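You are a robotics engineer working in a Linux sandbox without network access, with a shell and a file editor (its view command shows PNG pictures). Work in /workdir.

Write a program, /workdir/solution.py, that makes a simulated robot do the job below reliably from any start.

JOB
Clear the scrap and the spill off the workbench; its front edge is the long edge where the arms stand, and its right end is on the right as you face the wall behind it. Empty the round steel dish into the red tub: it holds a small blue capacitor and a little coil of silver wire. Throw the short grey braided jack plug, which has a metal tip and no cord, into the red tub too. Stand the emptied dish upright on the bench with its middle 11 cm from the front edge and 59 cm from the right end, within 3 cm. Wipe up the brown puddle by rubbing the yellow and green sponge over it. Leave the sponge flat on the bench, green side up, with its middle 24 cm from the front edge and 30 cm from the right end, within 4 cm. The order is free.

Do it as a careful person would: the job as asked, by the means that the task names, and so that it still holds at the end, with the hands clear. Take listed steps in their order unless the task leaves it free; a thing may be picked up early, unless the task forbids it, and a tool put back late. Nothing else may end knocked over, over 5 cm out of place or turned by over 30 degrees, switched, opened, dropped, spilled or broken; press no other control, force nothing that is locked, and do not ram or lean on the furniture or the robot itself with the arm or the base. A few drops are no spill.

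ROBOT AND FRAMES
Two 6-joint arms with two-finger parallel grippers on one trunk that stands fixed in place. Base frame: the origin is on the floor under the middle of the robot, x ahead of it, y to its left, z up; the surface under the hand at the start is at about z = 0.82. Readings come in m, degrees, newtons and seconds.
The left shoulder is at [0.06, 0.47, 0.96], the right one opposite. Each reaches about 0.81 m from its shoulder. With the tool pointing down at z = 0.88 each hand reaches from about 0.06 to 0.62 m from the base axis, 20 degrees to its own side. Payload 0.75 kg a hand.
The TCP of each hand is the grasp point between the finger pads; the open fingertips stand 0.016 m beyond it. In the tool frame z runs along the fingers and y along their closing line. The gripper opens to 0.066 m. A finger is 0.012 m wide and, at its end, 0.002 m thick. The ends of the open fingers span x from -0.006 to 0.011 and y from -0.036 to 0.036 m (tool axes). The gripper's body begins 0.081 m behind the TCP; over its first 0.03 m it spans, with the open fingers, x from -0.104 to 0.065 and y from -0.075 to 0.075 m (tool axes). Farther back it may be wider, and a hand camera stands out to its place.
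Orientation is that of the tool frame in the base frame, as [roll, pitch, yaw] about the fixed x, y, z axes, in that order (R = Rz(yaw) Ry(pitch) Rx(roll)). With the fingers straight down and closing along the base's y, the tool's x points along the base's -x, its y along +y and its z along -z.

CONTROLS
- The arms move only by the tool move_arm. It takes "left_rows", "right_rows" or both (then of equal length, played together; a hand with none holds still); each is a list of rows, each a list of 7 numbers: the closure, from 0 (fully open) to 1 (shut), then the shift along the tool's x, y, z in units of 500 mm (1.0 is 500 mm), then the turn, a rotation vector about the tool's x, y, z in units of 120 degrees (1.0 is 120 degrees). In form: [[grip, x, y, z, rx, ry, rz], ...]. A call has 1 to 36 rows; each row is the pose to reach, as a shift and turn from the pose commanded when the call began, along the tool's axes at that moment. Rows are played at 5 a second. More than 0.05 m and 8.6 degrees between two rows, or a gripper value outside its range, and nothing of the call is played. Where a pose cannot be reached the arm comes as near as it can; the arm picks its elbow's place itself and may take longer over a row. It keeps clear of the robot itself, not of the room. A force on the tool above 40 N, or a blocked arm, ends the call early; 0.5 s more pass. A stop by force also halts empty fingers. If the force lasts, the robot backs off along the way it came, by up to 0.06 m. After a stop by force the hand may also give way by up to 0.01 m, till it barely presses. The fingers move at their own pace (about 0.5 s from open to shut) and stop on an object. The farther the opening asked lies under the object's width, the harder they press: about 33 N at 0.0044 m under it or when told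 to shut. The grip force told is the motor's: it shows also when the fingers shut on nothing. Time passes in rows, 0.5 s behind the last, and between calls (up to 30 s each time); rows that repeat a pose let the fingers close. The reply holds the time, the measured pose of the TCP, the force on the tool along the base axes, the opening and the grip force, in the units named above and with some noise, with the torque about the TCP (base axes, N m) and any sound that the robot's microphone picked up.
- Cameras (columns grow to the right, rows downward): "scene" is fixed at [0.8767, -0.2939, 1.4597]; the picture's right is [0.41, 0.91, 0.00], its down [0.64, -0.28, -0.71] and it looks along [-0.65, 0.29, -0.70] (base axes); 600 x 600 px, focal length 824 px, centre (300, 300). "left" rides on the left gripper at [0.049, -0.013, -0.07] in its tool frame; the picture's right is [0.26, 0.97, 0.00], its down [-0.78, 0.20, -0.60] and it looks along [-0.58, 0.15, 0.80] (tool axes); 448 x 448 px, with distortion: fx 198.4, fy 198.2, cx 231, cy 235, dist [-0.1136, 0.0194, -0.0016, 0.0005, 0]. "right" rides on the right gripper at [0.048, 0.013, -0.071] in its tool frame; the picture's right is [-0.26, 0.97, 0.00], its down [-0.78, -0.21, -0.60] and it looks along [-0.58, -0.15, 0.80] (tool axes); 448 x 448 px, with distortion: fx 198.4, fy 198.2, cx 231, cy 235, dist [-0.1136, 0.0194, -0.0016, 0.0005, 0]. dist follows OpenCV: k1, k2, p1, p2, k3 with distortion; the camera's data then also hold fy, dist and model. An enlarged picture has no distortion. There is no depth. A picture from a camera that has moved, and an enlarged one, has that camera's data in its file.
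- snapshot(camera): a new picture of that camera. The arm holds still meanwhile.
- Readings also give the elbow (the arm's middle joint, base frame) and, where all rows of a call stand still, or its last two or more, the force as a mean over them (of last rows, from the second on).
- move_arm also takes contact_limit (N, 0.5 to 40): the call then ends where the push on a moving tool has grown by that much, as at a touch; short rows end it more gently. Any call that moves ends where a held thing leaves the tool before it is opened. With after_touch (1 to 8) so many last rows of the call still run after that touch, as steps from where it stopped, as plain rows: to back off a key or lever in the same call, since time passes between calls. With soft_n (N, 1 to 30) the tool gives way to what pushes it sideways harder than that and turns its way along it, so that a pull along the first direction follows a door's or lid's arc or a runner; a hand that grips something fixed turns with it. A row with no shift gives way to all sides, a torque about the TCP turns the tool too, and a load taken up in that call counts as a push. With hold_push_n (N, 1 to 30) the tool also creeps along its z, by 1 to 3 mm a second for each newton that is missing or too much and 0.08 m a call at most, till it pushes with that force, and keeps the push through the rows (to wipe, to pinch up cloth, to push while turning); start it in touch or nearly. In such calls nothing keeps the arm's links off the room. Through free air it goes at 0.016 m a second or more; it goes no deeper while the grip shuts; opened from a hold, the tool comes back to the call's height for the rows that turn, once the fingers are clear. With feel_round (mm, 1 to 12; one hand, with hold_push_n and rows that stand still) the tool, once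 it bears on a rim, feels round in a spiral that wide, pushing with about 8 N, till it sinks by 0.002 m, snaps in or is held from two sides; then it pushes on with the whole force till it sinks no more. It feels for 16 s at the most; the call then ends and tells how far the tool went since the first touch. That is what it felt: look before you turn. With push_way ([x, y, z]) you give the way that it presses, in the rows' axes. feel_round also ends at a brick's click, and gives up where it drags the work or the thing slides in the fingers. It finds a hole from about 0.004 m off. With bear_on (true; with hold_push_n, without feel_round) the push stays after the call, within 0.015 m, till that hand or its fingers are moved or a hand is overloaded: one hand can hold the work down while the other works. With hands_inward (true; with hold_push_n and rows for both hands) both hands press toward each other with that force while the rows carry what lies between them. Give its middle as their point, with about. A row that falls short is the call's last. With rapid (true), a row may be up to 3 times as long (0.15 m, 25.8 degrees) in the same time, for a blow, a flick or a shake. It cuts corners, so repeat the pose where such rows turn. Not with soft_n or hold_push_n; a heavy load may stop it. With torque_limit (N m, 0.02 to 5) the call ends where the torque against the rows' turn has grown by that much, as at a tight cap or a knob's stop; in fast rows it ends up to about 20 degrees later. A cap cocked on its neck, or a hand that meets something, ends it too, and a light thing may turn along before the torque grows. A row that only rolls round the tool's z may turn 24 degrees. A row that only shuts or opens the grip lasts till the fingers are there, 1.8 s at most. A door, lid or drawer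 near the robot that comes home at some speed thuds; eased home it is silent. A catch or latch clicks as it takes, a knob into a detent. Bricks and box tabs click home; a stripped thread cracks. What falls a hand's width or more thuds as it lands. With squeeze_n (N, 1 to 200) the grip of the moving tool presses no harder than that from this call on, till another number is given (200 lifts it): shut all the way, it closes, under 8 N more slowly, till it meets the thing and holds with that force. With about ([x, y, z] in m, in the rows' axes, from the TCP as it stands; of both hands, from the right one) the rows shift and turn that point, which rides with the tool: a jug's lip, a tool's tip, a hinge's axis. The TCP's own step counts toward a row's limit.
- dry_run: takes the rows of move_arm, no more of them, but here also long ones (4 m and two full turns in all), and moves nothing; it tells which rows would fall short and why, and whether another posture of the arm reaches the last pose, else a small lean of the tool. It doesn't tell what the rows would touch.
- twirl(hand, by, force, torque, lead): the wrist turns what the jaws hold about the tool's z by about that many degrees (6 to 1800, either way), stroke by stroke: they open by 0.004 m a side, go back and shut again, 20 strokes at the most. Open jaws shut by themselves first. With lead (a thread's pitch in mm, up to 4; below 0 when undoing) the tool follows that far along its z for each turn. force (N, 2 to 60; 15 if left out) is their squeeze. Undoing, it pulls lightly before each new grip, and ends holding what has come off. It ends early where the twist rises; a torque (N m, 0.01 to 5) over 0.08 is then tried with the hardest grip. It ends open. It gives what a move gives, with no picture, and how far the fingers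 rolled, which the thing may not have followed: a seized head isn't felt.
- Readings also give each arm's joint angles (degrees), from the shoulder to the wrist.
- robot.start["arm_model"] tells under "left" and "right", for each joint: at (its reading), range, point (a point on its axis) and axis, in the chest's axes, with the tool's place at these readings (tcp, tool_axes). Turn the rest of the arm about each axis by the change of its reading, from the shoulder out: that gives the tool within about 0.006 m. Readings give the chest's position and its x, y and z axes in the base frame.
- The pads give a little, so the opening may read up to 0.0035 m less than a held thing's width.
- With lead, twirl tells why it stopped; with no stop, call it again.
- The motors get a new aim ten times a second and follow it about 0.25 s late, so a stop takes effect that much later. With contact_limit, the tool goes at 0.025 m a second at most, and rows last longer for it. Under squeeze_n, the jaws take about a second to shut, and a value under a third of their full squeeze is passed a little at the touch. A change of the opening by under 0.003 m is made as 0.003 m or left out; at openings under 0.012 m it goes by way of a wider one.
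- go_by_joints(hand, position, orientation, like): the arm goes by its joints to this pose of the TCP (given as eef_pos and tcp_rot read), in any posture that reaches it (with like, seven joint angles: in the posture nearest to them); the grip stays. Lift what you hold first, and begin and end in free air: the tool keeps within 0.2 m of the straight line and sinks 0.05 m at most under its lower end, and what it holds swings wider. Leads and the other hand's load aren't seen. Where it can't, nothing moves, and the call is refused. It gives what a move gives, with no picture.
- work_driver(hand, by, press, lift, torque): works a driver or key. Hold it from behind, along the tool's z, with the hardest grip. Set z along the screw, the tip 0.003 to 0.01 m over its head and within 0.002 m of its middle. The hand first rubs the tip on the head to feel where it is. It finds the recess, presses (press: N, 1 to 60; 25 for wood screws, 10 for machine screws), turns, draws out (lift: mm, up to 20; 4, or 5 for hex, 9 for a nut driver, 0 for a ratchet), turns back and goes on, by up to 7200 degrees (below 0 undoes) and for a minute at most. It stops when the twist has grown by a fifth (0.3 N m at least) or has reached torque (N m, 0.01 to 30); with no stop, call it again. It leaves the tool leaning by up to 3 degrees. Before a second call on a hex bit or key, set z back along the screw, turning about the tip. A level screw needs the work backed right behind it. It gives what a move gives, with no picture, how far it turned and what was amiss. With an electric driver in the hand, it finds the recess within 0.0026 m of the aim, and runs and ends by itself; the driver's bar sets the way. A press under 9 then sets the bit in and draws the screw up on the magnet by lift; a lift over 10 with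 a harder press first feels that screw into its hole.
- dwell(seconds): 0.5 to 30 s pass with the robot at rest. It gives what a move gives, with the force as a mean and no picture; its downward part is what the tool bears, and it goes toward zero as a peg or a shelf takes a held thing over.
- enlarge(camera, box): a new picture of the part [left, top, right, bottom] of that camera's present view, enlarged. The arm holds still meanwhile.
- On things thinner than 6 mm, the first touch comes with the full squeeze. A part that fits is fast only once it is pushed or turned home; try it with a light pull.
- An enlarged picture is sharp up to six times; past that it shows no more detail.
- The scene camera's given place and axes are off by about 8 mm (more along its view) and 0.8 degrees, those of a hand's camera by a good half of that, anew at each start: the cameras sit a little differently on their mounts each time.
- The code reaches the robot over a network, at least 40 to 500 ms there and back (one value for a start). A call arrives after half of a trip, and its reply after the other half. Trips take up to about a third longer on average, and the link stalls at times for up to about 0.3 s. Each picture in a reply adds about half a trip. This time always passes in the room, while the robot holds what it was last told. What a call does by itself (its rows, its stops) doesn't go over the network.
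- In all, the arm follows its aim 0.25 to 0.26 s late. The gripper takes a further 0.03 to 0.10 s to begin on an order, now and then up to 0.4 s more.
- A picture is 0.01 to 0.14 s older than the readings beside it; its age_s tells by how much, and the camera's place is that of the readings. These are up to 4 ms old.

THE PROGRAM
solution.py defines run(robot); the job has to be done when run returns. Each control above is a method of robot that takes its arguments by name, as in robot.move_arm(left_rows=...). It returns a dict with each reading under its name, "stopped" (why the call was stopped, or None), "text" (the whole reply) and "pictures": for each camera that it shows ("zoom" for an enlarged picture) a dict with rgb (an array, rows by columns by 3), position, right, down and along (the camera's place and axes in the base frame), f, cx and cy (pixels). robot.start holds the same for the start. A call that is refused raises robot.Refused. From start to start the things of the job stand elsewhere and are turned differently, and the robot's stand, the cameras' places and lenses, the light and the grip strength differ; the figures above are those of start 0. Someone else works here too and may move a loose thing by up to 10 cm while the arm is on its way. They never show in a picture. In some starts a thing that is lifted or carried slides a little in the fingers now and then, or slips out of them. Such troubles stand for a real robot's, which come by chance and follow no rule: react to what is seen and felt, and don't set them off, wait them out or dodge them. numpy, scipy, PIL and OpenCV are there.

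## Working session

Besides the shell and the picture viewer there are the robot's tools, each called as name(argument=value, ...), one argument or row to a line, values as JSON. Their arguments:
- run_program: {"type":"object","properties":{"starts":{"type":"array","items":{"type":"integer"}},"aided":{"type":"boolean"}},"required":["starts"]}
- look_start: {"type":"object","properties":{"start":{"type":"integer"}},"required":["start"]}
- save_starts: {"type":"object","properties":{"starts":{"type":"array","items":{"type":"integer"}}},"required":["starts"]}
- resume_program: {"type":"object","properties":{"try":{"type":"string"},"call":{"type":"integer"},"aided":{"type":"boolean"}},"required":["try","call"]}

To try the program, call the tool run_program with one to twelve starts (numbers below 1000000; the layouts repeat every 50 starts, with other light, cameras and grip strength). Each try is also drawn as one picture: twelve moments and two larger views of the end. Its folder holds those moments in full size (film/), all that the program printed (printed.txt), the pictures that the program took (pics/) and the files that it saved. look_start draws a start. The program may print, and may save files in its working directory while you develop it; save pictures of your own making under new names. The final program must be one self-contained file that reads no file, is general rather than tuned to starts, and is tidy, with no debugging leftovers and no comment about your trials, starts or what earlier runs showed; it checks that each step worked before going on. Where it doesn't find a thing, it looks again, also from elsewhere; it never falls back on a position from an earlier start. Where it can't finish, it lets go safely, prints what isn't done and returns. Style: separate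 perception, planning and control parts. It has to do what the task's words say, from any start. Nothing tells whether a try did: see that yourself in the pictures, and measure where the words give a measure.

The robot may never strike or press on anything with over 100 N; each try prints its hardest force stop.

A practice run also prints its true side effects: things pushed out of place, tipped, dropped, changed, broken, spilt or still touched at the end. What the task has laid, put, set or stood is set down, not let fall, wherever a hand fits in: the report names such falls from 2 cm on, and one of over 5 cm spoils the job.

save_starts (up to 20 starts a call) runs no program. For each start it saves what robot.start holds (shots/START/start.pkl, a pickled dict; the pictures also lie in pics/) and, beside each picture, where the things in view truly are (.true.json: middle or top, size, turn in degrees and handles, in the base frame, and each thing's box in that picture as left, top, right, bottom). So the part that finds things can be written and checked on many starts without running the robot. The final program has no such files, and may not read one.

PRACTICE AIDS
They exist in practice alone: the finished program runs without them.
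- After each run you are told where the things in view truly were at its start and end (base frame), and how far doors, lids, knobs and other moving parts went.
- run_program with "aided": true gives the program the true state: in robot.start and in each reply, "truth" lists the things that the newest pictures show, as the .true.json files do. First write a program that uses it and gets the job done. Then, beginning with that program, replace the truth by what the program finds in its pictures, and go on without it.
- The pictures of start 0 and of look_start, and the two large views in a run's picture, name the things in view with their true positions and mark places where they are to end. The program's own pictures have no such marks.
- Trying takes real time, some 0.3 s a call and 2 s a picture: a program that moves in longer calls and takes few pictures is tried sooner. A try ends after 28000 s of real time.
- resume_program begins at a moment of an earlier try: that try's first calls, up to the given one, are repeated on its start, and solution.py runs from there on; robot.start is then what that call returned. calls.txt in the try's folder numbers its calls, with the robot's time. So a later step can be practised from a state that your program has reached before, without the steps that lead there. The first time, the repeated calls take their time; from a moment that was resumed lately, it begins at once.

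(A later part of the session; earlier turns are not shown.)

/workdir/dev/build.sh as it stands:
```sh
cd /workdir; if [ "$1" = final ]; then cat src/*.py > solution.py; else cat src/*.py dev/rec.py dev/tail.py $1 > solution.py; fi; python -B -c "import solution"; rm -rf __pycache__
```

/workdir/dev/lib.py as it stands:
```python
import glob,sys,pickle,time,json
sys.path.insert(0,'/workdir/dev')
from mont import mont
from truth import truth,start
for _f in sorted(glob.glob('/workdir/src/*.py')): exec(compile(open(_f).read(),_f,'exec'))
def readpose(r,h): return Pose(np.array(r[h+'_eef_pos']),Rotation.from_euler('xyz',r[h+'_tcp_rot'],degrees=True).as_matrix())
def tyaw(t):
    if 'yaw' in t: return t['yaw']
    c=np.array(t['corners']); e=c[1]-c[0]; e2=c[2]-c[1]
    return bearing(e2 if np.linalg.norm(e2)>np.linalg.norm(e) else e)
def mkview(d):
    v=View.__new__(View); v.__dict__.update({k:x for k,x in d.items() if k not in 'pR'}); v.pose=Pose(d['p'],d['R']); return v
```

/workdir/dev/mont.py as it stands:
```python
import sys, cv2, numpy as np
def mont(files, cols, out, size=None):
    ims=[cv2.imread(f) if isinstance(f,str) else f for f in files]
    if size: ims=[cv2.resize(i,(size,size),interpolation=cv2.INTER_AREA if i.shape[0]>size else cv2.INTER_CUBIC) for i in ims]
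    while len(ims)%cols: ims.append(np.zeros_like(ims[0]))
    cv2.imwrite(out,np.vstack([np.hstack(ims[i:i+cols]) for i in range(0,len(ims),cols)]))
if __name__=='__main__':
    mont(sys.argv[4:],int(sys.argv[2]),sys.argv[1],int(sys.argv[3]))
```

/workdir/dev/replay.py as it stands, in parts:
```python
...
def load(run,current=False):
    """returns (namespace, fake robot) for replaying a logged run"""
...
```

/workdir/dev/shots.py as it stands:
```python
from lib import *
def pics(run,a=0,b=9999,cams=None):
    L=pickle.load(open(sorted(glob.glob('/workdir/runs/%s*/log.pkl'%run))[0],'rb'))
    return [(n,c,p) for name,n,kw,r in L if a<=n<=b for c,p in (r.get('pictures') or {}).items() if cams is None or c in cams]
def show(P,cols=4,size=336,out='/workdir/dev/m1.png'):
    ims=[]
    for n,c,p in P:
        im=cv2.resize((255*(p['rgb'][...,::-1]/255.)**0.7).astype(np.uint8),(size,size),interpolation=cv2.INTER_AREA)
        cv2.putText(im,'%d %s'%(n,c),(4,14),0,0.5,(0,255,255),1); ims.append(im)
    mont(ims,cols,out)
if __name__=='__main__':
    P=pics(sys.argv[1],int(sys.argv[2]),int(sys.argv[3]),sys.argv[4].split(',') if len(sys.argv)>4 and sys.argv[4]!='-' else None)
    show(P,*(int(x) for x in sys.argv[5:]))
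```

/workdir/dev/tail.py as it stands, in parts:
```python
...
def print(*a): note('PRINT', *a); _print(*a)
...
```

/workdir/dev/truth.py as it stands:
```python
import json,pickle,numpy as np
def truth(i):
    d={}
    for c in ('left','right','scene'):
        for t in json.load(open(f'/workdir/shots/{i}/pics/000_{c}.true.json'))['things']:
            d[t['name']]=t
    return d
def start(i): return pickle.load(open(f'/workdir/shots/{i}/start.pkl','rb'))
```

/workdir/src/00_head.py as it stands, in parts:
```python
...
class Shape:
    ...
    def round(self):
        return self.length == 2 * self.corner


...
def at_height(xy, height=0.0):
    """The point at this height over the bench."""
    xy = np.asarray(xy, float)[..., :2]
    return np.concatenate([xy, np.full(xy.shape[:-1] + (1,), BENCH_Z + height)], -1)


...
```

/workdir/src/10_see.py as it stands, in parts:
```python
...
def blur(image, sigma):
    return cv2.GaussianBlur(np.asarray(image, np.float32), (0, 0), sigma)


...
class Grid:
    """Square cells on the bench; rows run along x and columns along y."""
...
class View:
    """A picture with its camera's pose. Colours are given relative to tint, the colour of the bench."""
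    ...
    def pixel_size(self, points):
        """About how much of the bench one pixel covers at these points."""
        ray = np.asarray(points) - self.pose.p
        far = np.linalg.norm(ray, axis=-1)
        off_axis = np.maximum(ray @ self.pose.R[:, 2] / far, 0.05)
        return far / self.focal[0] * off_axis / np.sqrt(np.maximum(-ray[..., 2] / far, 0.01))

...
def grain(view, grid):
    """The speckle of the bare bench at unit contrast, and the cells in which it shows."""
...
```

View /workdir/dev/m1.png

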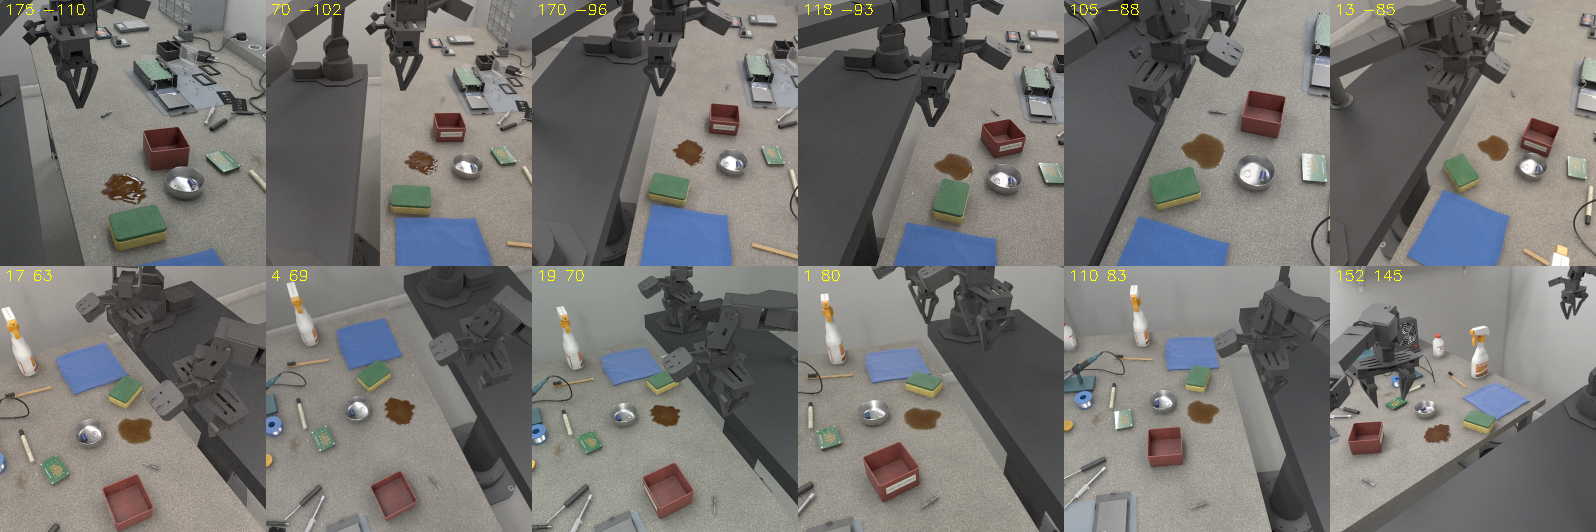

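```bash
cd /workdir/dev; cat > t_var.py <<'E'
from lib import *
from shots import show
R=[]
for f in glob.glob('/workdir/shots/*/start.pkl'):
    k=int(f.split('/')[-2]); s=pickle.load(open(f,'rb')); p=s['pictures']['scene']; v=View(p)
    g=Grid((0.26,-0.25),(0.55,0.3)); sp,bare=grain(v,g)
    lap=lambda im: float(np.median(np.abs(blur(im.mean(-1),0.7)-blur(im.mean(-1),2))[100:250,150:300]))
    R.append([k,*s['left_eef_pos'],*s['right_eef_pos'],p['f'],1000*v.pixel_size(at_height(np.array([0.4,0]))),v.tint.mean(),bare.mean(),View(s['pictures']['left']).tint.mean(),View(s['pictures']['right']).tint.mean(),s['pictures']['left']['f']])
R=np.array(R); np.set_printoptions(suppress=True,precision=2,linewidth=150)
names='k lx ly lz rx ry rz f px tint bare lt rt lf'.split()
for j,n in enumerate(names[1:],1):
    o=np.argsort(R[:,j]); print(n,'med %.2f'%np.median(R[:,j]),[(int(R[i,0]),round(float(R[i,j]),2)) for i in (*o[:3],*o[-3:])])
E
python t_var.py
```

```text
lx med 0.28 [(27, 0.26), (155, 0.27), (106, 0.27), (127, 0.36), (102, 0.36), (174, 0.36)]
ly med 0.09 [(22, 0.03), (109, 0.04), (11, 0.04), (127, 0.22), (19, 0.23), (169, 0.24)]
lz med 1.06 [(22, 1.06), (109, 1.06), (158, 1.06), (4, 1.11), (6, 1.11), (27, 1.11)]
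rx med 0.31 [(155, 0.26), (165, 0.26), (128, 0.26), (157, 0.36), (159, 0.39), (173, 0.39)]
ry med -0.17 [(110, -0.73), (166, -0.73), (4, -0.73), (105, -0.09), (163, -0.09), (127, -0.08)]
rz med 1.06 [(166, 1.05), (2, 1.05), (110, 1.05), (170, 1.14), (3, 1.14), (161, 1.14)]
f med 716.65 [(13, 609.6), (103, 625.6), (107, 627.2), (115, 824.2), (161, 824.2), (155, 824.2)]
px med 1.30 [(155, 0.96), (8, 1.05), (5, 1.05), (170, 1.69), (24, 1.83), (152, 1.93)]
tint med 113.00 [(11, 92.67), (103, 94.33), (117, 99.0), (21, 131.33), (169, 132.67), (152, 135.33)]
bare med 0.62 [(5, 0.41), (108, 0.45), (155, 0.45), (29, 0.72), (20, 0.72), (120, 0.75)]
lt med 113.00 [(168, 88.0), (127, 92.33), (160, 95.33), (169, 138.33), (21, 139.0), (27, 141.0)]
rt med 116.67 [(104, 85.0), (110, 91.0), (24, 93.0), (9, 149.67), (164, 153.67), (29, 160.5)]
lf med 198.40 [(3, 198.4), (158, 198.4), (174, 198.4), (161, 198.4), (28, 198.4), (153, 198.4)]
```

```bash
cd /workdir; sh dev/build.sh
```

```text
(no output)
```

run_program(
  starts=[152,175,70,170,118,105,110,107,103,155,166,173],
  aided=true,
)

```text
start 152: the program ran to its end; ended at 679 s after 273 calls; force stops 0; side effects: none; picture: runs/023_start152/film.png
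truly, at the start (base frame, m): blue capacitor middle [0.497, -0.024, 0.83], turned -90.0 degrees; red battery recycling tub middle [0.468, 0.204, 0.847], turned -36.0 degrees; braided jack plug middle [0.327, 0.278, 0.824], turned -163.0 degrees; steel dish middle [0.48, -0.03, 0.834], turned -90.0 degrees; workbench front strip top [0.365, 0.45, 0.82], turned -90.0 degrees; sponge middle [0.299, -0.122, 0.836]; green filter board middle [0.6, 0.02, 0.826], turned -82.0 degrees; battery pack middle [0.605, 0.343, 0.829], turned -89.0 degrees; back cover middle [0.61, 0.334, 0.824], turned -89.0 degrees; bench cleaner bottle middle [0.55, -0.37, 0.932], turned -90.0 degrees; bench cleaner bottle trigger middle [0.55, -0.339, 1.0], turned to -0.0 degrees (shut 0.0, open 20.0); small hex driver middle [0.693, 0.178, 0.826], turned -154.0 degrees; precision screwdriver middle [0.685, 0.234, 0.825], turned -131.0 degrees
truly, at the end (base frame, m): blue capacitor middle [0.475, 0.214, 0.829], turned 60.0 degrees; red battery recycling tub middle [0.468, 0.204, 0.847], turned -36.0 degrees; tinned wire coil middle [0.433, 0.222, 0.83], turned 62.0 degrees; braided jack plug middle [0.468, 0.202, 0.826], turned 145.0 degrees; steel dish middle [0.35, 0.147, 0.834], turned -55.0 degrees; sponge middle [0.479, -0.141, 0.836]; bench cleaner bottle trigger middle [0.55, -0.339, 1.0], turned to -0.0 degrees (shut 0.0, open 20.0); microfibre cloth middle [0.368, -0.282, 0.823], its own corners [[0.275, -0.184, 0.823], [0.269, -0.37, 0.823], [0.455, -0.377, 0.823], [0.461, -0.191, 0.823]], 100% lying open; bench cleaner bottle middle [0.55, -0.37, 0.932], turned -90.0 degrees; white battery wire middle [0.582, 0.416, 0.842]; black battery wire middle [0.584, 0.416, 0.843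]; open radio middle [0.61, 0.506, 0.845], turned -90.0 degrees; battery pack middle [0.605, 0.343, 0.829], turned -89.0 degrees; back cover middle [0.61, 0.334, 0.824], turned -89.0 degrees; flux brush middle [0.581, -0.27, 0.828], turned -10.0 degrees
truly, parts that move: bench cleaner bottle trigger turns from 0 (shut) to 20 (open) degrees: -0 at the start, -0 to -0 on the way, -0 at the end; soldering station switch turns from -12 (shut) to 12 (open) degrees: -12 at the start, -12 to -12 on the way, -12 at the end; temperature dial turns from -135 (shut) to 135 (open) degrees: -45 at the start, -45 to -45 on the way, -45 at the end
wipe: there is no way to rub the sponge over the puddle
wipe: there is no way to rub the sponge over the puddle
wipe: there is no way to rub the sponge over the puddle
wipe: there is no way to rub the sponge over the puddle
wipe: there is no way to rub the sponge over the puddle
wipe: there is no way to rub the sponge over the puddle
Not done: the puddle is not wiped up.

start 175: the program ran to its end; ended at 356 s after 134 calls; force stops 0; side effects: none; picture: runs/023_start175/film.png
truly, at the start (base frame, m): blue capacitor middle [0.497, -0.074, 0.83], turned -90.0 degrees; red battery recycling tub middle [0.482, 0.034, 0.847], turned 173.0 degrees; tinned wire coil middle [0.465, -0.08, 0.827], turned -90.0 degrees; braided jack plug middle [0.402, 0.272, 0.824], turned 33.0 degrees; steel dish middle [0.48, -0.08, 0.834], turned -90.0 degrees; workbench front strip top [0.365, 0.4, 0.82], turned -90.0 degrees; sponge middle [0.347, -0.164, 0.836]; microfibre cloth middle [0.368, -0.332, 0.823], its own corners [[0.275, -0.235, 0.823], [0.269, -0.42, 0.823], [0.455, -0.427, 0.823], [0.461, -0.241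, 0.823]], 100% lying open; green filter board middle [0.6, -0.03, 0.826], turned -82.0 degrees
truly, at the end (base frame, m): blue capacitor middle [0.506, 0.019, 0.828], turned 37.0 degrees; red battery recycling tub middle [0.482, 0.034, 0.847], turned 173.0 degrees; tinned wire coil middle [0.516, 0.042, 0.825], turned -143.0 degrees; braided jack plug middle [0.488, 0.025, 0.826], turned -45.0 degrees; steel dish middle [0.351, 0.098, 0.834], turned -47.0 degrees; workbench front strip top [0.365, 0.4, 0.82], turned -90.0 degrees; sponge middle [0.479, -0.189, 0.836]; microfibre cloth middle [0.368, -0.332, 0.823], its own corners [[0.275, -0.235, 0.823], [0.269, -0.42, 0.823], [0.455, -0.427, 0.823], [0.461, -0.241, 0.823]], 100% lying open; white battery wire middle [0.582, 0.366, 0.842]; open radio middle [0.61, 0.456, 0.845], turned -90.0 degrees
truly, parts that move: bench cleaner bottle trigger turns from 0 (shut) to 20 (open) degrees: -0 at the start, -0 to -0 on the way, -0 at the end; temperature dial turns from -135 (shut) to 135 (open) degrees: -45 at the start, -45 to -45 on the way, -45 at the end
Done.

start 70: the program ran to its end; ended at 641 s after 268 calls; force stops 0; side effects: none; picture: runs/023_start70/film.png
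truly, at the start (base frame, m): blue capacitor middle [0.497, -0.124, 0.83], turned -90.0 degrees; red battery recycling tub middle [0.46, 0.042, 0.847], turned -1.0 degrees; tinned wire coil middle [0.465, -0.13, 0.827], turned -90.0 degrees; braided jack plug middle [0.48, 0.263, 0.824], turned -113.0 degrees; steel dish middle [0.48, -0.13, 0.834], turned -90.0 degrees; workbench front strip top [0.365, 0.35, 0.82], turned -90.0 degrees; sponge middle [0.315, -0.24, 0.836]; microfibre cloth middle [0.368, -0.382, 0.823], its own corners [[0.275, -0.284, 0.823], [0.269, -0.47, 0.823], [0.455, -0.477, 0.823], [0.461, -0.291, 0.823]], 100% lying open; bench cleaner bottle middle [0.55, -0.47, 0.932], turned -90.0 degrees; green filter board middle [0.6, -0.08, 0.826], turned -82.0 degrees; battery pack middle [0.605, 0.243, 0.829], turned -89.0 degrees
truly, at the end (base frame, m): blue capacitor middle [0.431, 0.014, 0.828], turned -40.0 degrees; red battery recycling tub middle [0.46, 0.042, 0.847], turned -1.0 degrees; tinned wire coil middle [0.491, 0.055, 0.825], turned 93.0 degrees; braided jack plug middle [0.462, 0.028, 0.826], turned -49.0 degrees; steel dish middle [0.352, 0.05, 0.834], turned 25.0 degrees; workbench front strip top [0.365, 0.35, 0.82], turned -90.0 degrees; sponge middle [0.484, -0.24, 0.836]; microfibre cloth middle [0.368, -0.382, 0.823], its own corners [[0.275, -0.284, 0.823], [0.269, -0.47, 0.823], [0.455, -0.477, 0.823], [0.461, -0.291, 0.823]], 100% lying open; white battery wire middle [0.582, 0.316, 0.842]; black battery wire middle [0.584, 0.316, 0.843]; open radio middle [0.61, 0.406, 0.845], turned -90.0 degrees
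truly, parts that move: bench cleaner bottle trigger turns from 0 (shut) to 20 (open) degrees: -0 at the start, -0 to -0 on the way, -0 at the end; clear screw box lid turns from 0 (shut) to 175 (open) degrees: 95 at the start, 95 to 95 on the way, 95 at the end
Done.

start 170: the program ran to its end; ended at 671 s after 270 calls; force stops 0; side effects: none; picture: runs/023_start170/film.png
truly, at the start (base frame, m): blue capacitor middle [0.497, -0.124, 0.83], turned -90.0 degrees; red battery recycling tub middle [0.46, 0.042, 0.847], turned -1.0 degrees; tinned wire coil middle [0.465, -0.13, 0.827], turned -90.0 degrees; braided jack plug middle [0.48, 0.263, 0.824], turned -113.0 degrees; steel dish middle [0.48, -0.13, 0.834], turned -90.0 degrees; workbench front strip top [0.365, 0.35, 0.82], turned -90.0 degrees; sponge middle [0.315, -0.24, 0.836]; microfibre cloth middle [0.368, -0.382, 0.823], its own corners [[0.275, -0.284, 0.823], [0.269, -0.47, 0.823], [0.455, -0.477, 0.823], [0.461, -0.291, 0.823]], 100% lying open; bench cleaner bottle trigger middle [0.55, -0.439, 1.0], turned to -0.0 degrees (shut 0.0, open 20.0); green filter board middle [0.6, -0.08, 0.826], turned -82.0 degrees; bench cleaner bottle middle [0.55, -0.47, 0.932], turned -90.0 degrees; battery pack middle [0.605, 0.243, 0.829], turned -89.0 degrees; back cover middle [0.61, 0.234, 0.824], turned -89.0 degrees
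truly, at the end (base frame, m): blue capacitor middle [0.445, 0.049, 0.828], turned -73.0 degrees; red battery recycling tub middle [0.46, 0.042, 0.847], turned -1.0 degrees; tinned wire coil middle [0.493, 0.064, 0.83], turned -118.0 degrees; braided jack plug middle [0.48, 0.263, 0.824], turned -113.0 degrees; steel dish middle [0.352, 0.052, 0.834], turned 20.0 degrees; workbench front strip top [0.365, 0.35, 0.82], turned -90.0 degrees; sponge middle [0.483, -0.25, 0.836]; microfibre cloth middle [0.368, -0.382, 0.823], its own corners [[0.275, -0.284, 0.823], [0.269, -0.47, 0.823], [0.455, -0.477, 0.823], [0.461, -0.291, 0.823]], 100% lying open; open radio middle [0.61, 0.406, 0.845], turned -90.0 degrees
truly, parts that move: bench cleaner bottle trigger turns from 0 (shut) to 20 (open) degrees: -0 at the start, -0 to -0 on the way, -0 at the end; clear screw box lid turns from 0 (shut) to 175 (open) degrees: 95 at the start, 95 to 95 on the way, 95 at the end
throw_plug: there is no way to take the plug
throw_plug: the plug is out of sight
throw_plug: the plug is nowhere to be seen
throw_plug: the plug is nowhere to be seen
throw_plug: the plug is nowhere to be seen
throw_plug: the plug is nowhere to be seen
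Not done: the jack plug is not seen in the tub.

start 118: the program ran to its end; ended at 361 s after 133 calls; force stops 0; side effects: none; picture: runs/023_start118/film.png
truly, at the start (base frame, m): blue capacitor middle [0.497, -0.074, 0.83], turned -90.0 degrees; red battery recycling tub middle [0.477, 0.067, 0.847], turned 28.0 degrees; tinned wire coil middle [0.465, -0.08, 0.827], turned -90.0 degrees; braided jack plug middle [0.459, 0.236, 0.824], turned 121.0 degrees; steel dish middle [0.48, -0.08, 0.834], turned -90.0 degrees; workbench front strip top [0.365, 0.4, 0.82], turned -90.0 degrees; sponge middle [0.363, -0.168, 0.836]; microfibre cloth middle [0.368, -0.332, 0.823], its own corners [[0.275, -0.235, 0.823], [0.269, -0.42, 0.823], [0.455, -0.427, 0.823], [0.461, -0.241, 0.823]], 100% lying open; green filter board middle [0.6, -0.03, 0.826], turned -82.0 degrees; bench cleaner bottle middle [0.55, -0.42, 0.932], turned -90.0 degrees; flux pen's cap middle [0.642, -0.181, 0.826], turned 0.0 degrees; flux pen middle [0.642, -0.134, 0.826], turned 0.0 degrees; battery pack middle [0.606, 0.292, 0.829], turned -89.0 degrees; back cover middle [0.61, 0.284, 0.824], turned -89.0 degrees; flux brush middle [0.581, -0.32, 0.828], turned -10.0 degrees; small hex driver middle [0.693, 0.128, 0.826], turned -154.0 degrees
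truly, at the end (base frame, m): blue capacitor middle [0.463, 0.049, 0.828], turned 55.0 degrees; red battery recycling tub middle [0.477, 0.067, 0.847], turned 28.0 degrees; tinned wire coil middle [0.484, 0.098, 0.825], turned 93.0 degrees; braided jack plug middle [0.496, 0.073, 0.826], turned 101.0 degrees; steel dish middle [0.349, 0.098, 0.834], turned -30.0 degrees; workbench front strip top [0.365, 0.4, 0.82], turned -90.0 degrees; sponge middle [0.475, -0.187, 0.836]; microfibre cloth middle [0.368, -0.332, 0.823], its own corners [[0.275, -0.235, 0.823], [0.269, -0.42, 0.823], [0.455, -0.427, 0.823], [0.461, -0.241, 0.823]], 100% lying open; bench cleaner bottle trigger middle [0.55, -0.389, 1.0], turned to -0.0 degrees (shut 0.0, open 20.0); white battery wire middle [0.582, 0.366, 0.842]; black battery wire middle [0.584, 0.366, 0.843]; open radio middle [0.61, 0.456, 0.845], turned -90.0 degrees; battery pack middle [0.606, 0.292, 0.829], turned -89.0 degrees
truly, parts that move: bench cleaner bottle trigger turns from 0 (shut) to 20 (open) degrees: -0 at the start, -0 to -0 on the way, -0 at the end
Done.

start 105: the program ran to its end; ended at 343 s after 132 calls; force stops 0; side effects: none; picture: runs/023_start105/film.png
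truly, at the start (base frame, m): blue capacitor middle [0.447, -0.024, 0.83], turned -90.0 degrees; red battery recycling tub middle [0.42, 0.13, 0.847], turned -90.0 degrees; tinned wire coil middle [0.415, -0.03, 0.827], turned -90.0 degrees; braided jack plug middle [0.31, 0.132, 0.824], turned 7.0 degrees; steel dish middle [0.43, -0.03, 0.834], turned -90.0 degrees; workbench front strip top [0.315, 0.45, 0.82], turned -90.0 degrees; sponge middle [0.278, -0.11, 0.836]; microfibre cloth middle [0.318, -0.282, 0.823], its own corners [[0.225, -0.185, 0.823], [0.219, -0.37, 0.823], [0.405, -0.377, 0.823], [0.411, -0.191, 0.823]], 100% lying open; green filter board middle [0.55, 0.02, 0.826], turned -82.0 degrees; small hex driver middle [0.643, 0.178, 0.826], turned -154.0 degrees; battery pack middle [0.556, 0.342, 0.829], turned -89.0 degrees; back cover middle [0.56, 0.334, 0.824], turned -89.0 degrees; precision screwdriver middle [0.635, 0.234, 0.825], turned -131.0 degrees; flux pen middle [0.592, -0.084, 0.826], turned 0.0 degrees; flux pen's cap middle [0.592, -0.131, 0.826], turned 0.0 degrees; bench cleaner bottle middle [0.5, -0.37, 0.932], turned -90.0 degrees
truly, at the end (base frame, m): blue capacitor middle [0.443, 0.124, 0.828], turned -47.0 degrees; red battery recycling tub middle [0.42, 0.13, 0.847], turned -90.0 degrees; tinned wire coil middle [0.423, 0.142, 0.825], turned 106.0 degrees; braided jack plug middle [0.412, 0.12, 0.826], turned -40.0 degrees; steel dish middle [0.3, 0.144, 0.834], turned -8.0 degrees; workbench front strip top [0.315, 0.45, 0.82], turned -90.0 degrees; sponge middle [0.429, -0.139, 0.836]; microfibre cloth middle [0.318, -0.282, 0.823], its own corners [[0.225, -0.185, 0.823], [0.219, -0.37, 0.823], [0.405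, -0.377, 0.823], [0.411, -0.191, 0.823]], 100% lying open; white battery wire middle [0.532, 0.416, 0.842]; black battery wire middle [0.534, 0.416, 0.843]; bench cleaner bottle middle [0.5, -0.37, 0.932], turned -90.0 degrees; open radio middle [0.56, 0.506, 0.845], turned -90.0 degrees; battery pack middle [0.556, 0.342, 0.829], turned -89.0 degrees; back cover middle [0.56, 0.334, 0.824], turned -89.0 degrees; silicone work mat middle [0.618, 0.442, 0.822], turned -87.0 degrees
truly, parts that move: bench cleaner bottle trigger turns from 0 (shut) to 20 (open) degrees: -0 at the start, -0 to -0 on the way, -0 at the end
Done.

start 110: the program ran to its end; ended at 391 s after 164 calls; force stops 0; side effects: none; picture: runs/023_start110/film.png
truly, at the start (base frame, m): blue capacitor middle [0.547, -0.074, 0.83], turned -90.0 degrees; red battery recycling tub middle [0.525, 0.097, 0.847], turned 89.0 degrees; tinned wire coil middle [0.515, -0.08, 0.827], turned -90.0 degrees; braided jack plug middle [0.452, 0.258, 0.824], turned 13.0 degrees; steel dish middle [0.53, -0.08, 0.834], turned -90.0 degrees; workbench front strip top [0.415, 0.4, 0.82], turned -90.0 degrees; sponge middle [0.407, -0.174, 0.836]; bench cleaner bottle middle [0.6, -0.42, 0.932], turned -90.0 degrees
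truly, at the end (base frame, m): blue capacitor middle [0.541, 0.121, 0.828], turned -4.0 degrees; red battery recycling tub middle [0.525, 0.097, 0.847], turned 89.0 degrees; tinned wire coil middle [0.532, 0.109, 0.829], turned -80.0 degrees; braided jack plug middle [0.535, 0.09, 0.826], turned -37.0 degrees; steel dish middle [0.4, 0.096, 0.834], turned -61.0 degrees; workbench front strip top [0.415, 0.4, 0.82], turned -90.0 degrees; sponge middle [0.523, -0.191, 0.836]; microfibre cloth middle [0.418, -0.332, 0.823], its own corners [[0.325, -0.235, 0.823], [0.319, -0.42, 0.823], [0.505, -0.427, 0.823], [0.511, -0.241, 0.823]], 100% lying open; bench cleaner bottle trigger middle [0.6, -0.389, 1.0], turned to -0.0 degrees (shut 0.0, open 20.0); bench cleaner bottle middle [0.6, -0.42, 0.932], turned -90.0 degrees
truly, parts that move: bench cleaner bottle trigger turns from 0 (shut) to 20 (open) degrees: -0 at the start, -0 to -0 on the way, -0 at the end
Done.

start 107: the program ran to its end; ended at 315 s after 139 calls; force stops 0; side effects: none; picture: runs/023_start107/film.png
truly, at the start (base frame, m): blue capacitor middle [0.497, -0.074, 0.83], turned -90.0 degrees; red battery recycling tub middle [0.472, 0.095, 0.847], turned -109.0 degrees; tinned wire coil middle [0.465, -0.08, 0.827], turned -90.0 degrees; braided jack plug middle [0.367, 0.172, 0.824], turned 85.0 degrees; steel dish middle [0.48, -0.08, 0.834], turned -90.0 degrees; workbench front strip top [0.365, 0.4, 0.82], turned -90.0 degrees; sponge middle [0.283, -0.163, 0.836]; bench cleaner bottle trigger middle [0.55, -0.389, 1.0], turned to -0.0 degrees (shut 0.0, open 20.0); microfibre cloth middle [0.368, -0.332, 0.823], its own corners [[0.275, -0.234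, 0.823], [0.269, -0.42, 0.823], [0.455, -0.427, 0.823], [0.461, -0.241, 0.823]], 100% lying open; bench cleaner bottle middle [0.55, -0.42, 0.932], turned -90.0 degrees; flux brush middle [0.581, -0.32, 0.828], turned -10.0 degrees; flux pen's cap middle [0.642, -0.181, 0.826], turned 0.0 degrees; flux pen middle [0.642, -0.133, 0.826], turned 0.0 degrees; green filter board middle [0.6, -0.03, 0.826], turned -82.0 degrees; soldering iron middle [0.736, -0.2, 0.9], turned 0.0 degrees; soldering iron's cord middle [0.742, -0.217, 0.845]
truly, at the end (base frame, m): blue capacitor middle [0.501, 0.124, 0.838], turned 103.0 degrees; red battery recycling tub middle [0.472, 0.095, 0.847], turned -109.0 degrees; tinned wire coil middle [0.482, 0.053, 0.829], turned 162.0 degrees; braided jack plug middle [0.473, 0.096, 0.826], turned 175.0 degrees; steel dish middle [0.349, 0.097, 0.834], turned -35.0 degrees; workbench front strip top [0.365, 0.4, 0.82], turned -90.0 degrees; sponge middle [0.479, -0.188, 0.836]; microfibre cloth middle [0.368, -0.332, 0.823], its own corners [[0.275, -0.234, 0.823], [0.269, -0.42, 0.823], [0.455, -0.427, 0.823], [0.461, -0.241, 0.823]], 100% lying open; bench cleaner bottle trigger middle [0.55, -0.389, 1.0], turned to -0.0 degrees (shut 0.0, open 20.0); bench cleaner bottle middle [0.55, -0.42, 0.932], turned -90.0 degrees; black battery wire middle [0.584, 0.366, 0.843]; open radio middle [0.61, 0.456, 0.845], turned -90.0 degrees; battery pack middle [0.605, 0.293, 0.829], turned -89.0 degrees
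truly, parts that move: bench cleaner bottle trigger turns from 0 (shut) to 20 (open) degrees: -0 at the start, -0 to -0 on the way, -0 at the end
Done.

start 103: the program ran to its end; ended at 320 s after 132 calls; force stops 0; side effects: none; picture: runs/023_start103/film.png
truly, at the start (base frame, m): blue capacitor middle [0.497, -0.124, 0.83], turned -90.0 degrees; red battery recycling tub middle [0.487, 0.05, 0.847], turned -165.0 degrees; tinned wire coil middle [0.465, -0.13, 0.827], turned -90.0 degrees; braided jack plug middle [0.474, 0.151, 0.824], turned 19.0 degrees; steel dish middle [0.48, -0.13, 0.834], turned -90.0 degrees; workbench front strip top [0.365, 0.35, 0.82], turned -90.0 degrees; sponge middle [0.299, -0.21, 0.836]; bench cleaner bottle trigger middle [0.55, -0.439, 1.0], turned to -0.0 degrees (shut 0.0, open 20.0); microfibre cloth middle [0.368, -0.382, 0.823], its own corners [[0.275, -0.284, 0.823], [0.269, -0.47, 0.823], [0.455, -0.477, 0.823], [0.461, -0.291, 0.823]], 100% lying open; bench cleaner bottle middle [0.55, -0.47, 0.932], turned -90.0 degrees; flux brush middle [0.581, -0.37, 0.828], turned -10.0 degrees; flux pen's cap middle [0.642, -0.231, 0.826], turned 0.0 degrees; green filter board middle [0.6, -0.08, 0.826], turned -82.0 degrees; flux pen middle [0.642, -0.183, 0.826], turned 0.0 degrees; soldering iron middle [0.736, -0.25, 0.9], turned 0.0 degrees
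truly, at the end (base frame, m): blue capacitor middle [0.448, 0.066, 0.828], turned 81.0 degrees; red battery recycling tub middle [0.486, 0.05, 0.847], turned -165.0 degrees; tinned wire coil middle [0.483, 0.048, 0.825], turned 6.0 degrees; braided jack plug middle [0.501, 0.042, 0.826], turned -66.0 degrees; steel dish middle [0.352, 0.048, 0.834], turned -9.0 degrees; workbench front strip top [0.365, 0.35, 0.82], turned -90.0 degrees; sponge middle [0.483, -0.241, 0.836]; bench cleaner bottle trigger middle [0.55, -0.439, 1.0], turned to -0.0 degrees (shut 0.0, open 20.0); microfibre cloth middle [0.368, -0.382, 0.823], its own corners [[0.275, -0.284, 0.823], [0.269, -0.47, 0.823], [0.455, -0.477, 0.823], [0.461, -0.291, 0.823]], 100% lying open; bench cleaner bottle middle [0.55, -0.47, 0.932], turned -90.0 degrees; white battery wire middle [0.582, 0.316, 0.842]; black battery wire middle [0.584, 0.316, 0.843]; open radio middle [0.61, 0.406, 0.845], turned -90.0 degrees; flux brush middle [0.581, -0.37, 0.828], turned -10.0 degrees
truly, parts that move: bench cleaner bottle trigger turns from 0 (shut) to 20 (open) degrees: -0 at the start, -0 to -0 on the way, -0 at the end
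Done.

start 155: the program ran to its end; ended at 330 s after 139 calls; force stops 0; side effects: none; picture: runs/023_start155/film.png
truly, at the start (base frame, m): blue capacitor middle [0.447, -0.024, 0.83], turned -90.0 degrees; red battery recycling tub middle [0.42, 0.13, 0.847], turned -90.0 degrees; tinned wire coil middle [0.415, -0.03, 0.827], turned -90.0 degrees; braided jack plug middle [0.31, 0.132, 0.824], turned 7.0 degrees; steel dish middle [0.43, -0.03, 0.834], turned -90.0 degrees; workbench front strip top [0.315, 0.45, 0.82], turned -90.0 degrees; sponge middle [0.278, -0.11, 0.836]; microfibre cloth middle [0.318, -0.282, 0.823], its own corners [[0.225, -0.184, 0.823], [0.219, -0.37, 0.823], [0.405, -0.377, 0.823], [0.411, -0.191, 0.823]], 100% lying open; bench cleaner bottle trigger middle [0.5, -0.339, 1.0], turned to -0.0 degrees (shut 0.0, open 20.0); bench cleaner bottle middle [0.5, -0.37, 0.932], turned -90.0 degrees; green filter board middle [0.55, 0.02, 0.826], turned -82.0 degrees; flux brush middle [0.531, -0.27, 0.828], turned -10.0 degrees; flux pen's cap middle [0.592, -0.131, 0.826], turned 0.0 degrees; flux pen middle [0.592, -0.083, 0.826], turned 0.0 degrees
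truly, at the end (base frame, m): blue capacitor middle [0.456, 0.145, 0.828], turned -107.0 degrees; red battery recycling tub middle [0.42, 0.13, 0.847], turned -90.0 degrees; tinned wire coil middle [0.44, 0.147, 0.825], turned 140.0 degrees; braided jack plug middle [0.418, 0.131, 0.826], turned -40.0 degrees; steel dish middle [0.304, 0.151, 0.834], turned -18.0 degrees; sponge middle [0.426, -0.141, 0.836]; bench cleaner bottle trigger middle [0.5, -0.339, 1.0], turned to -0.0 degrees (shut 0.0, open 20.0); bench cleaner bottle middle [0.5, -0.37, 0.932], turned -90.0 degrees; microfibre cloth middle [0.318, -0.282, 0.823], its own corners [[0.225, -0.184, 0.823], [0.219, -0.37, 0.823], [0.405, -0.377, 0.823], [0.411, -0.191, 0.823]], 100% lying open; battery pack middle [0.555, 0.343, 0.829], turned -89.0 degrees; back cover middle [0.56, 0.334, 0.824], turned -89.0 degrees; flux brush middle [0.531, -0.27, 0.828], turned -10.0 degrees; silicone work mat middle [0.618, 0.442, 0.822], turned -87.0 degrees
truly, parts that move: bench cleaner bottle trigger turns from 0 (shut) to 20 (open) degrees: -0 at the start, -0 to -0 on the way, -0 at the end
Done.

start 166: the program ran to its end; ended at 345 s after 137 calls; force stops 0; side effects: none; picture: runs/023_start166/film.png
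truly, at the start (base frame, m): blue capacitor middle [0.497, -0.074, 0.83], turned -90.0 degrees; red battery recycling tub middle [0.485, 0.081, 0.847], turned -164.0 degrees; tinned wire coil middle [0.465, -0.08, 0.827], turned -90.0 degrees; braided jack plug middle [0.45, 0.305, 0.824], turned 28.0 degrees; steel dish middle [0.48, -0.08, 0.834], turned -90.0 degrees; workbench front strip top [0.365, 0.4, 0.82], turned -90.0 degrees; sponge middle [0.347, -0.173, 0.836]; green filter board middle [0.6, -0.03, 0.826], turned -82.0 degrees; battery pack middle [0.605, 0.293, 0.829], turned -89.0 degrees; back cover middle [0.61, 0.284, 0.824], turned -89.0 degrees; bench cleaner bottle middle [0.55, -0.42, 0.932], turned -90.0 degrees; bench cleaner bottle trigger middle [0.55, -0.389, 1.0], turned to -0.0 degrees (shut 0.0, open 20.0); small hex driver middle [0.693, 0.128, 0.826], turned -154.0 degrees; precision screwdriver middle [0.685, 0.184, 0.825], turned -131.0 degrees
truly, at the end (base frame, m): blue capacitor middle [0.501, 0.12, 0.828], turned -176.0 degrees; red battery recycling tub middle [0.485, 0.081, 0.847], turned -165.0 degrees; tinned wire coil middle [0.47, 0.096, 0.829], turned 133.0 degrees; braided jack plug middle [0.492, 0.072, 0.826], turned -30.0 degrees; steel dish middle [0.349, 0.097, 0.834], turned -36.0 degrees; workbench front strip top [0.365, 0.4, 0.82], turned -90.0 degrees; sponge middle [0.483, -0.19, 0.836]; bench cleaner bottle trigger middle [0.55, -0.389, 1.0], turned to -0.0 degrees (shut 0.0, open 20.0); microfibre cloth middle [0.368, -0.332, 0.823], its own corners [[0.275, -0.234, 0.823], [0.269, -0.42, 0.823], [0.455, -0.427, 0.823], [0.461, -0.241, 0.823]], 100% lying open; bench cleaner bottle middle [0.55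, -0.42, 0.932], turned -90.0 degrees; black battery wire middle [0.584, 0.366, 0.843]; open radio middle [0.61, 0.456, 0.845], turned -90.0 degrees; flux brush middle [0.581, -0.32, 0.828], turned -10.0 degrees; battery pack middle [0.605, 0.293, 0.829], turned -89.0 degrees
truly, parts that move: bench cleaner bottle trigger turns from 0 (shut) to 20 (open) degrees: -0 at the start, -0 to -0 on the way, -0 at the end
Done.

start 173: the program ran to its end; ended at 359 s after 138 calls; force stops 0; side effects: none; picture: runs/023_start173/film.png
truly, at the start (base frame, m): blue capacitor middle [0.547, -0.124, 0.83], turned -90.0 degrees; red battery recycling tub middle [0.532, -0.014, 0.847], turned -148.0 degrees; tinned wire coil middle [0.515, -0.13, 0.827], turned -90.0 degrees; braided jack plug middle [0.458, 0.218, 0.824], turned -50.0 degrees; steel dish middle [0.53, -0.13, 0.834], turned -90.0 degrees; workbench front strip top [0.415, 0.35, 0.82], turned -90.0 degrees; sponge middle [0.328, -0.188, 0.836]; microfibre cloth middle [0.418, -0.382, 0.823], its own corners [[0.325, -0.285, 0.823], [0.319, -0.47, 0.823], [0.505, -0.477, 0.823], [0.511, -0.291, 0.823]], 100% lying open; bench cleaner bottle trigger middle [0.6, -0.439, 1.0], turned to -0.0 degrees (shut 0.0, open 20.0); bench cleaner bottle middle [0.6, -0.47, 0.932], turned -90.0 degrees; flux brush middle [0.631, -0.37, 0.828], turned -10.0 degrees; flux pen's cap middle [0.692, -0.231, 0.826], turned 0.0 degrees; flux pen middle [0.692, -0.184, 0.826], turned 0.0 degrees; green filter board middle [0.65, -0.08, 0.826], turned -82.0 degrees; soldering iron middle [0.786, -0.25, 0.9], turned 0.0 degrees
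truly, at the end (base frame, m): blue capacitor middle [0.578, -0.017, 0.828], turned 122.0 degrees; red battery recycling tub middle [0.532, -0.014, 0.847], turned -148.0 degrees; tinned wire coil middle [0.563, -0.035, 0.825], turned -37.0 degrees; braided jack plug middle [0.542, -0.029, 0.826], turned -45.0 degrees; steel dish middle [0.393, 0.063, 0.834], turned -84.0 degrees; sponge middle [0.528, -0.242, 0.836]; microfibre cloth middle [0.418, -0.382, 0.823], its own corners [[0.325, -0.285, 0.823], [0.319, -0.47, 0.823], [0.505, -0.477, 0.823], [0.511, -0.291, 0.823]], 100% lying open; bench cleaner bottle trigger middle [0.6, -0.439, 1.0], turned to -0.0 degrees (shut 0.0, open 20.0); bench cleaner bottle middle [0.6, -0.47, 0.932], turned -90.0 degrees
truly, parts that move: bench cleaner bottle trigger turns from 0 (shut) to 20 (open) degrees: -0 at the start, -0 to -0 on the way, -0 at the end
Done.
```

```bash
cd /workdir; ls; ls runs | tail -15; wc -l src/*
```

```text
dev
pics
runs
shots
solution.py
src
start0
019_start57
019_start63
019_start72
023_start103
023_start105
023_start107
023_start110
023_start118
023_start152
023_start155
023_start166
023_start170
023_start173
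023_start175
023_start70
  162 src/00_head.py
  364 src/10_see.py
  268 src/15_things.py
  426 src/20_plan.py
  191 src/30_control.py
  446 src/40_job.py
 1857 total
```

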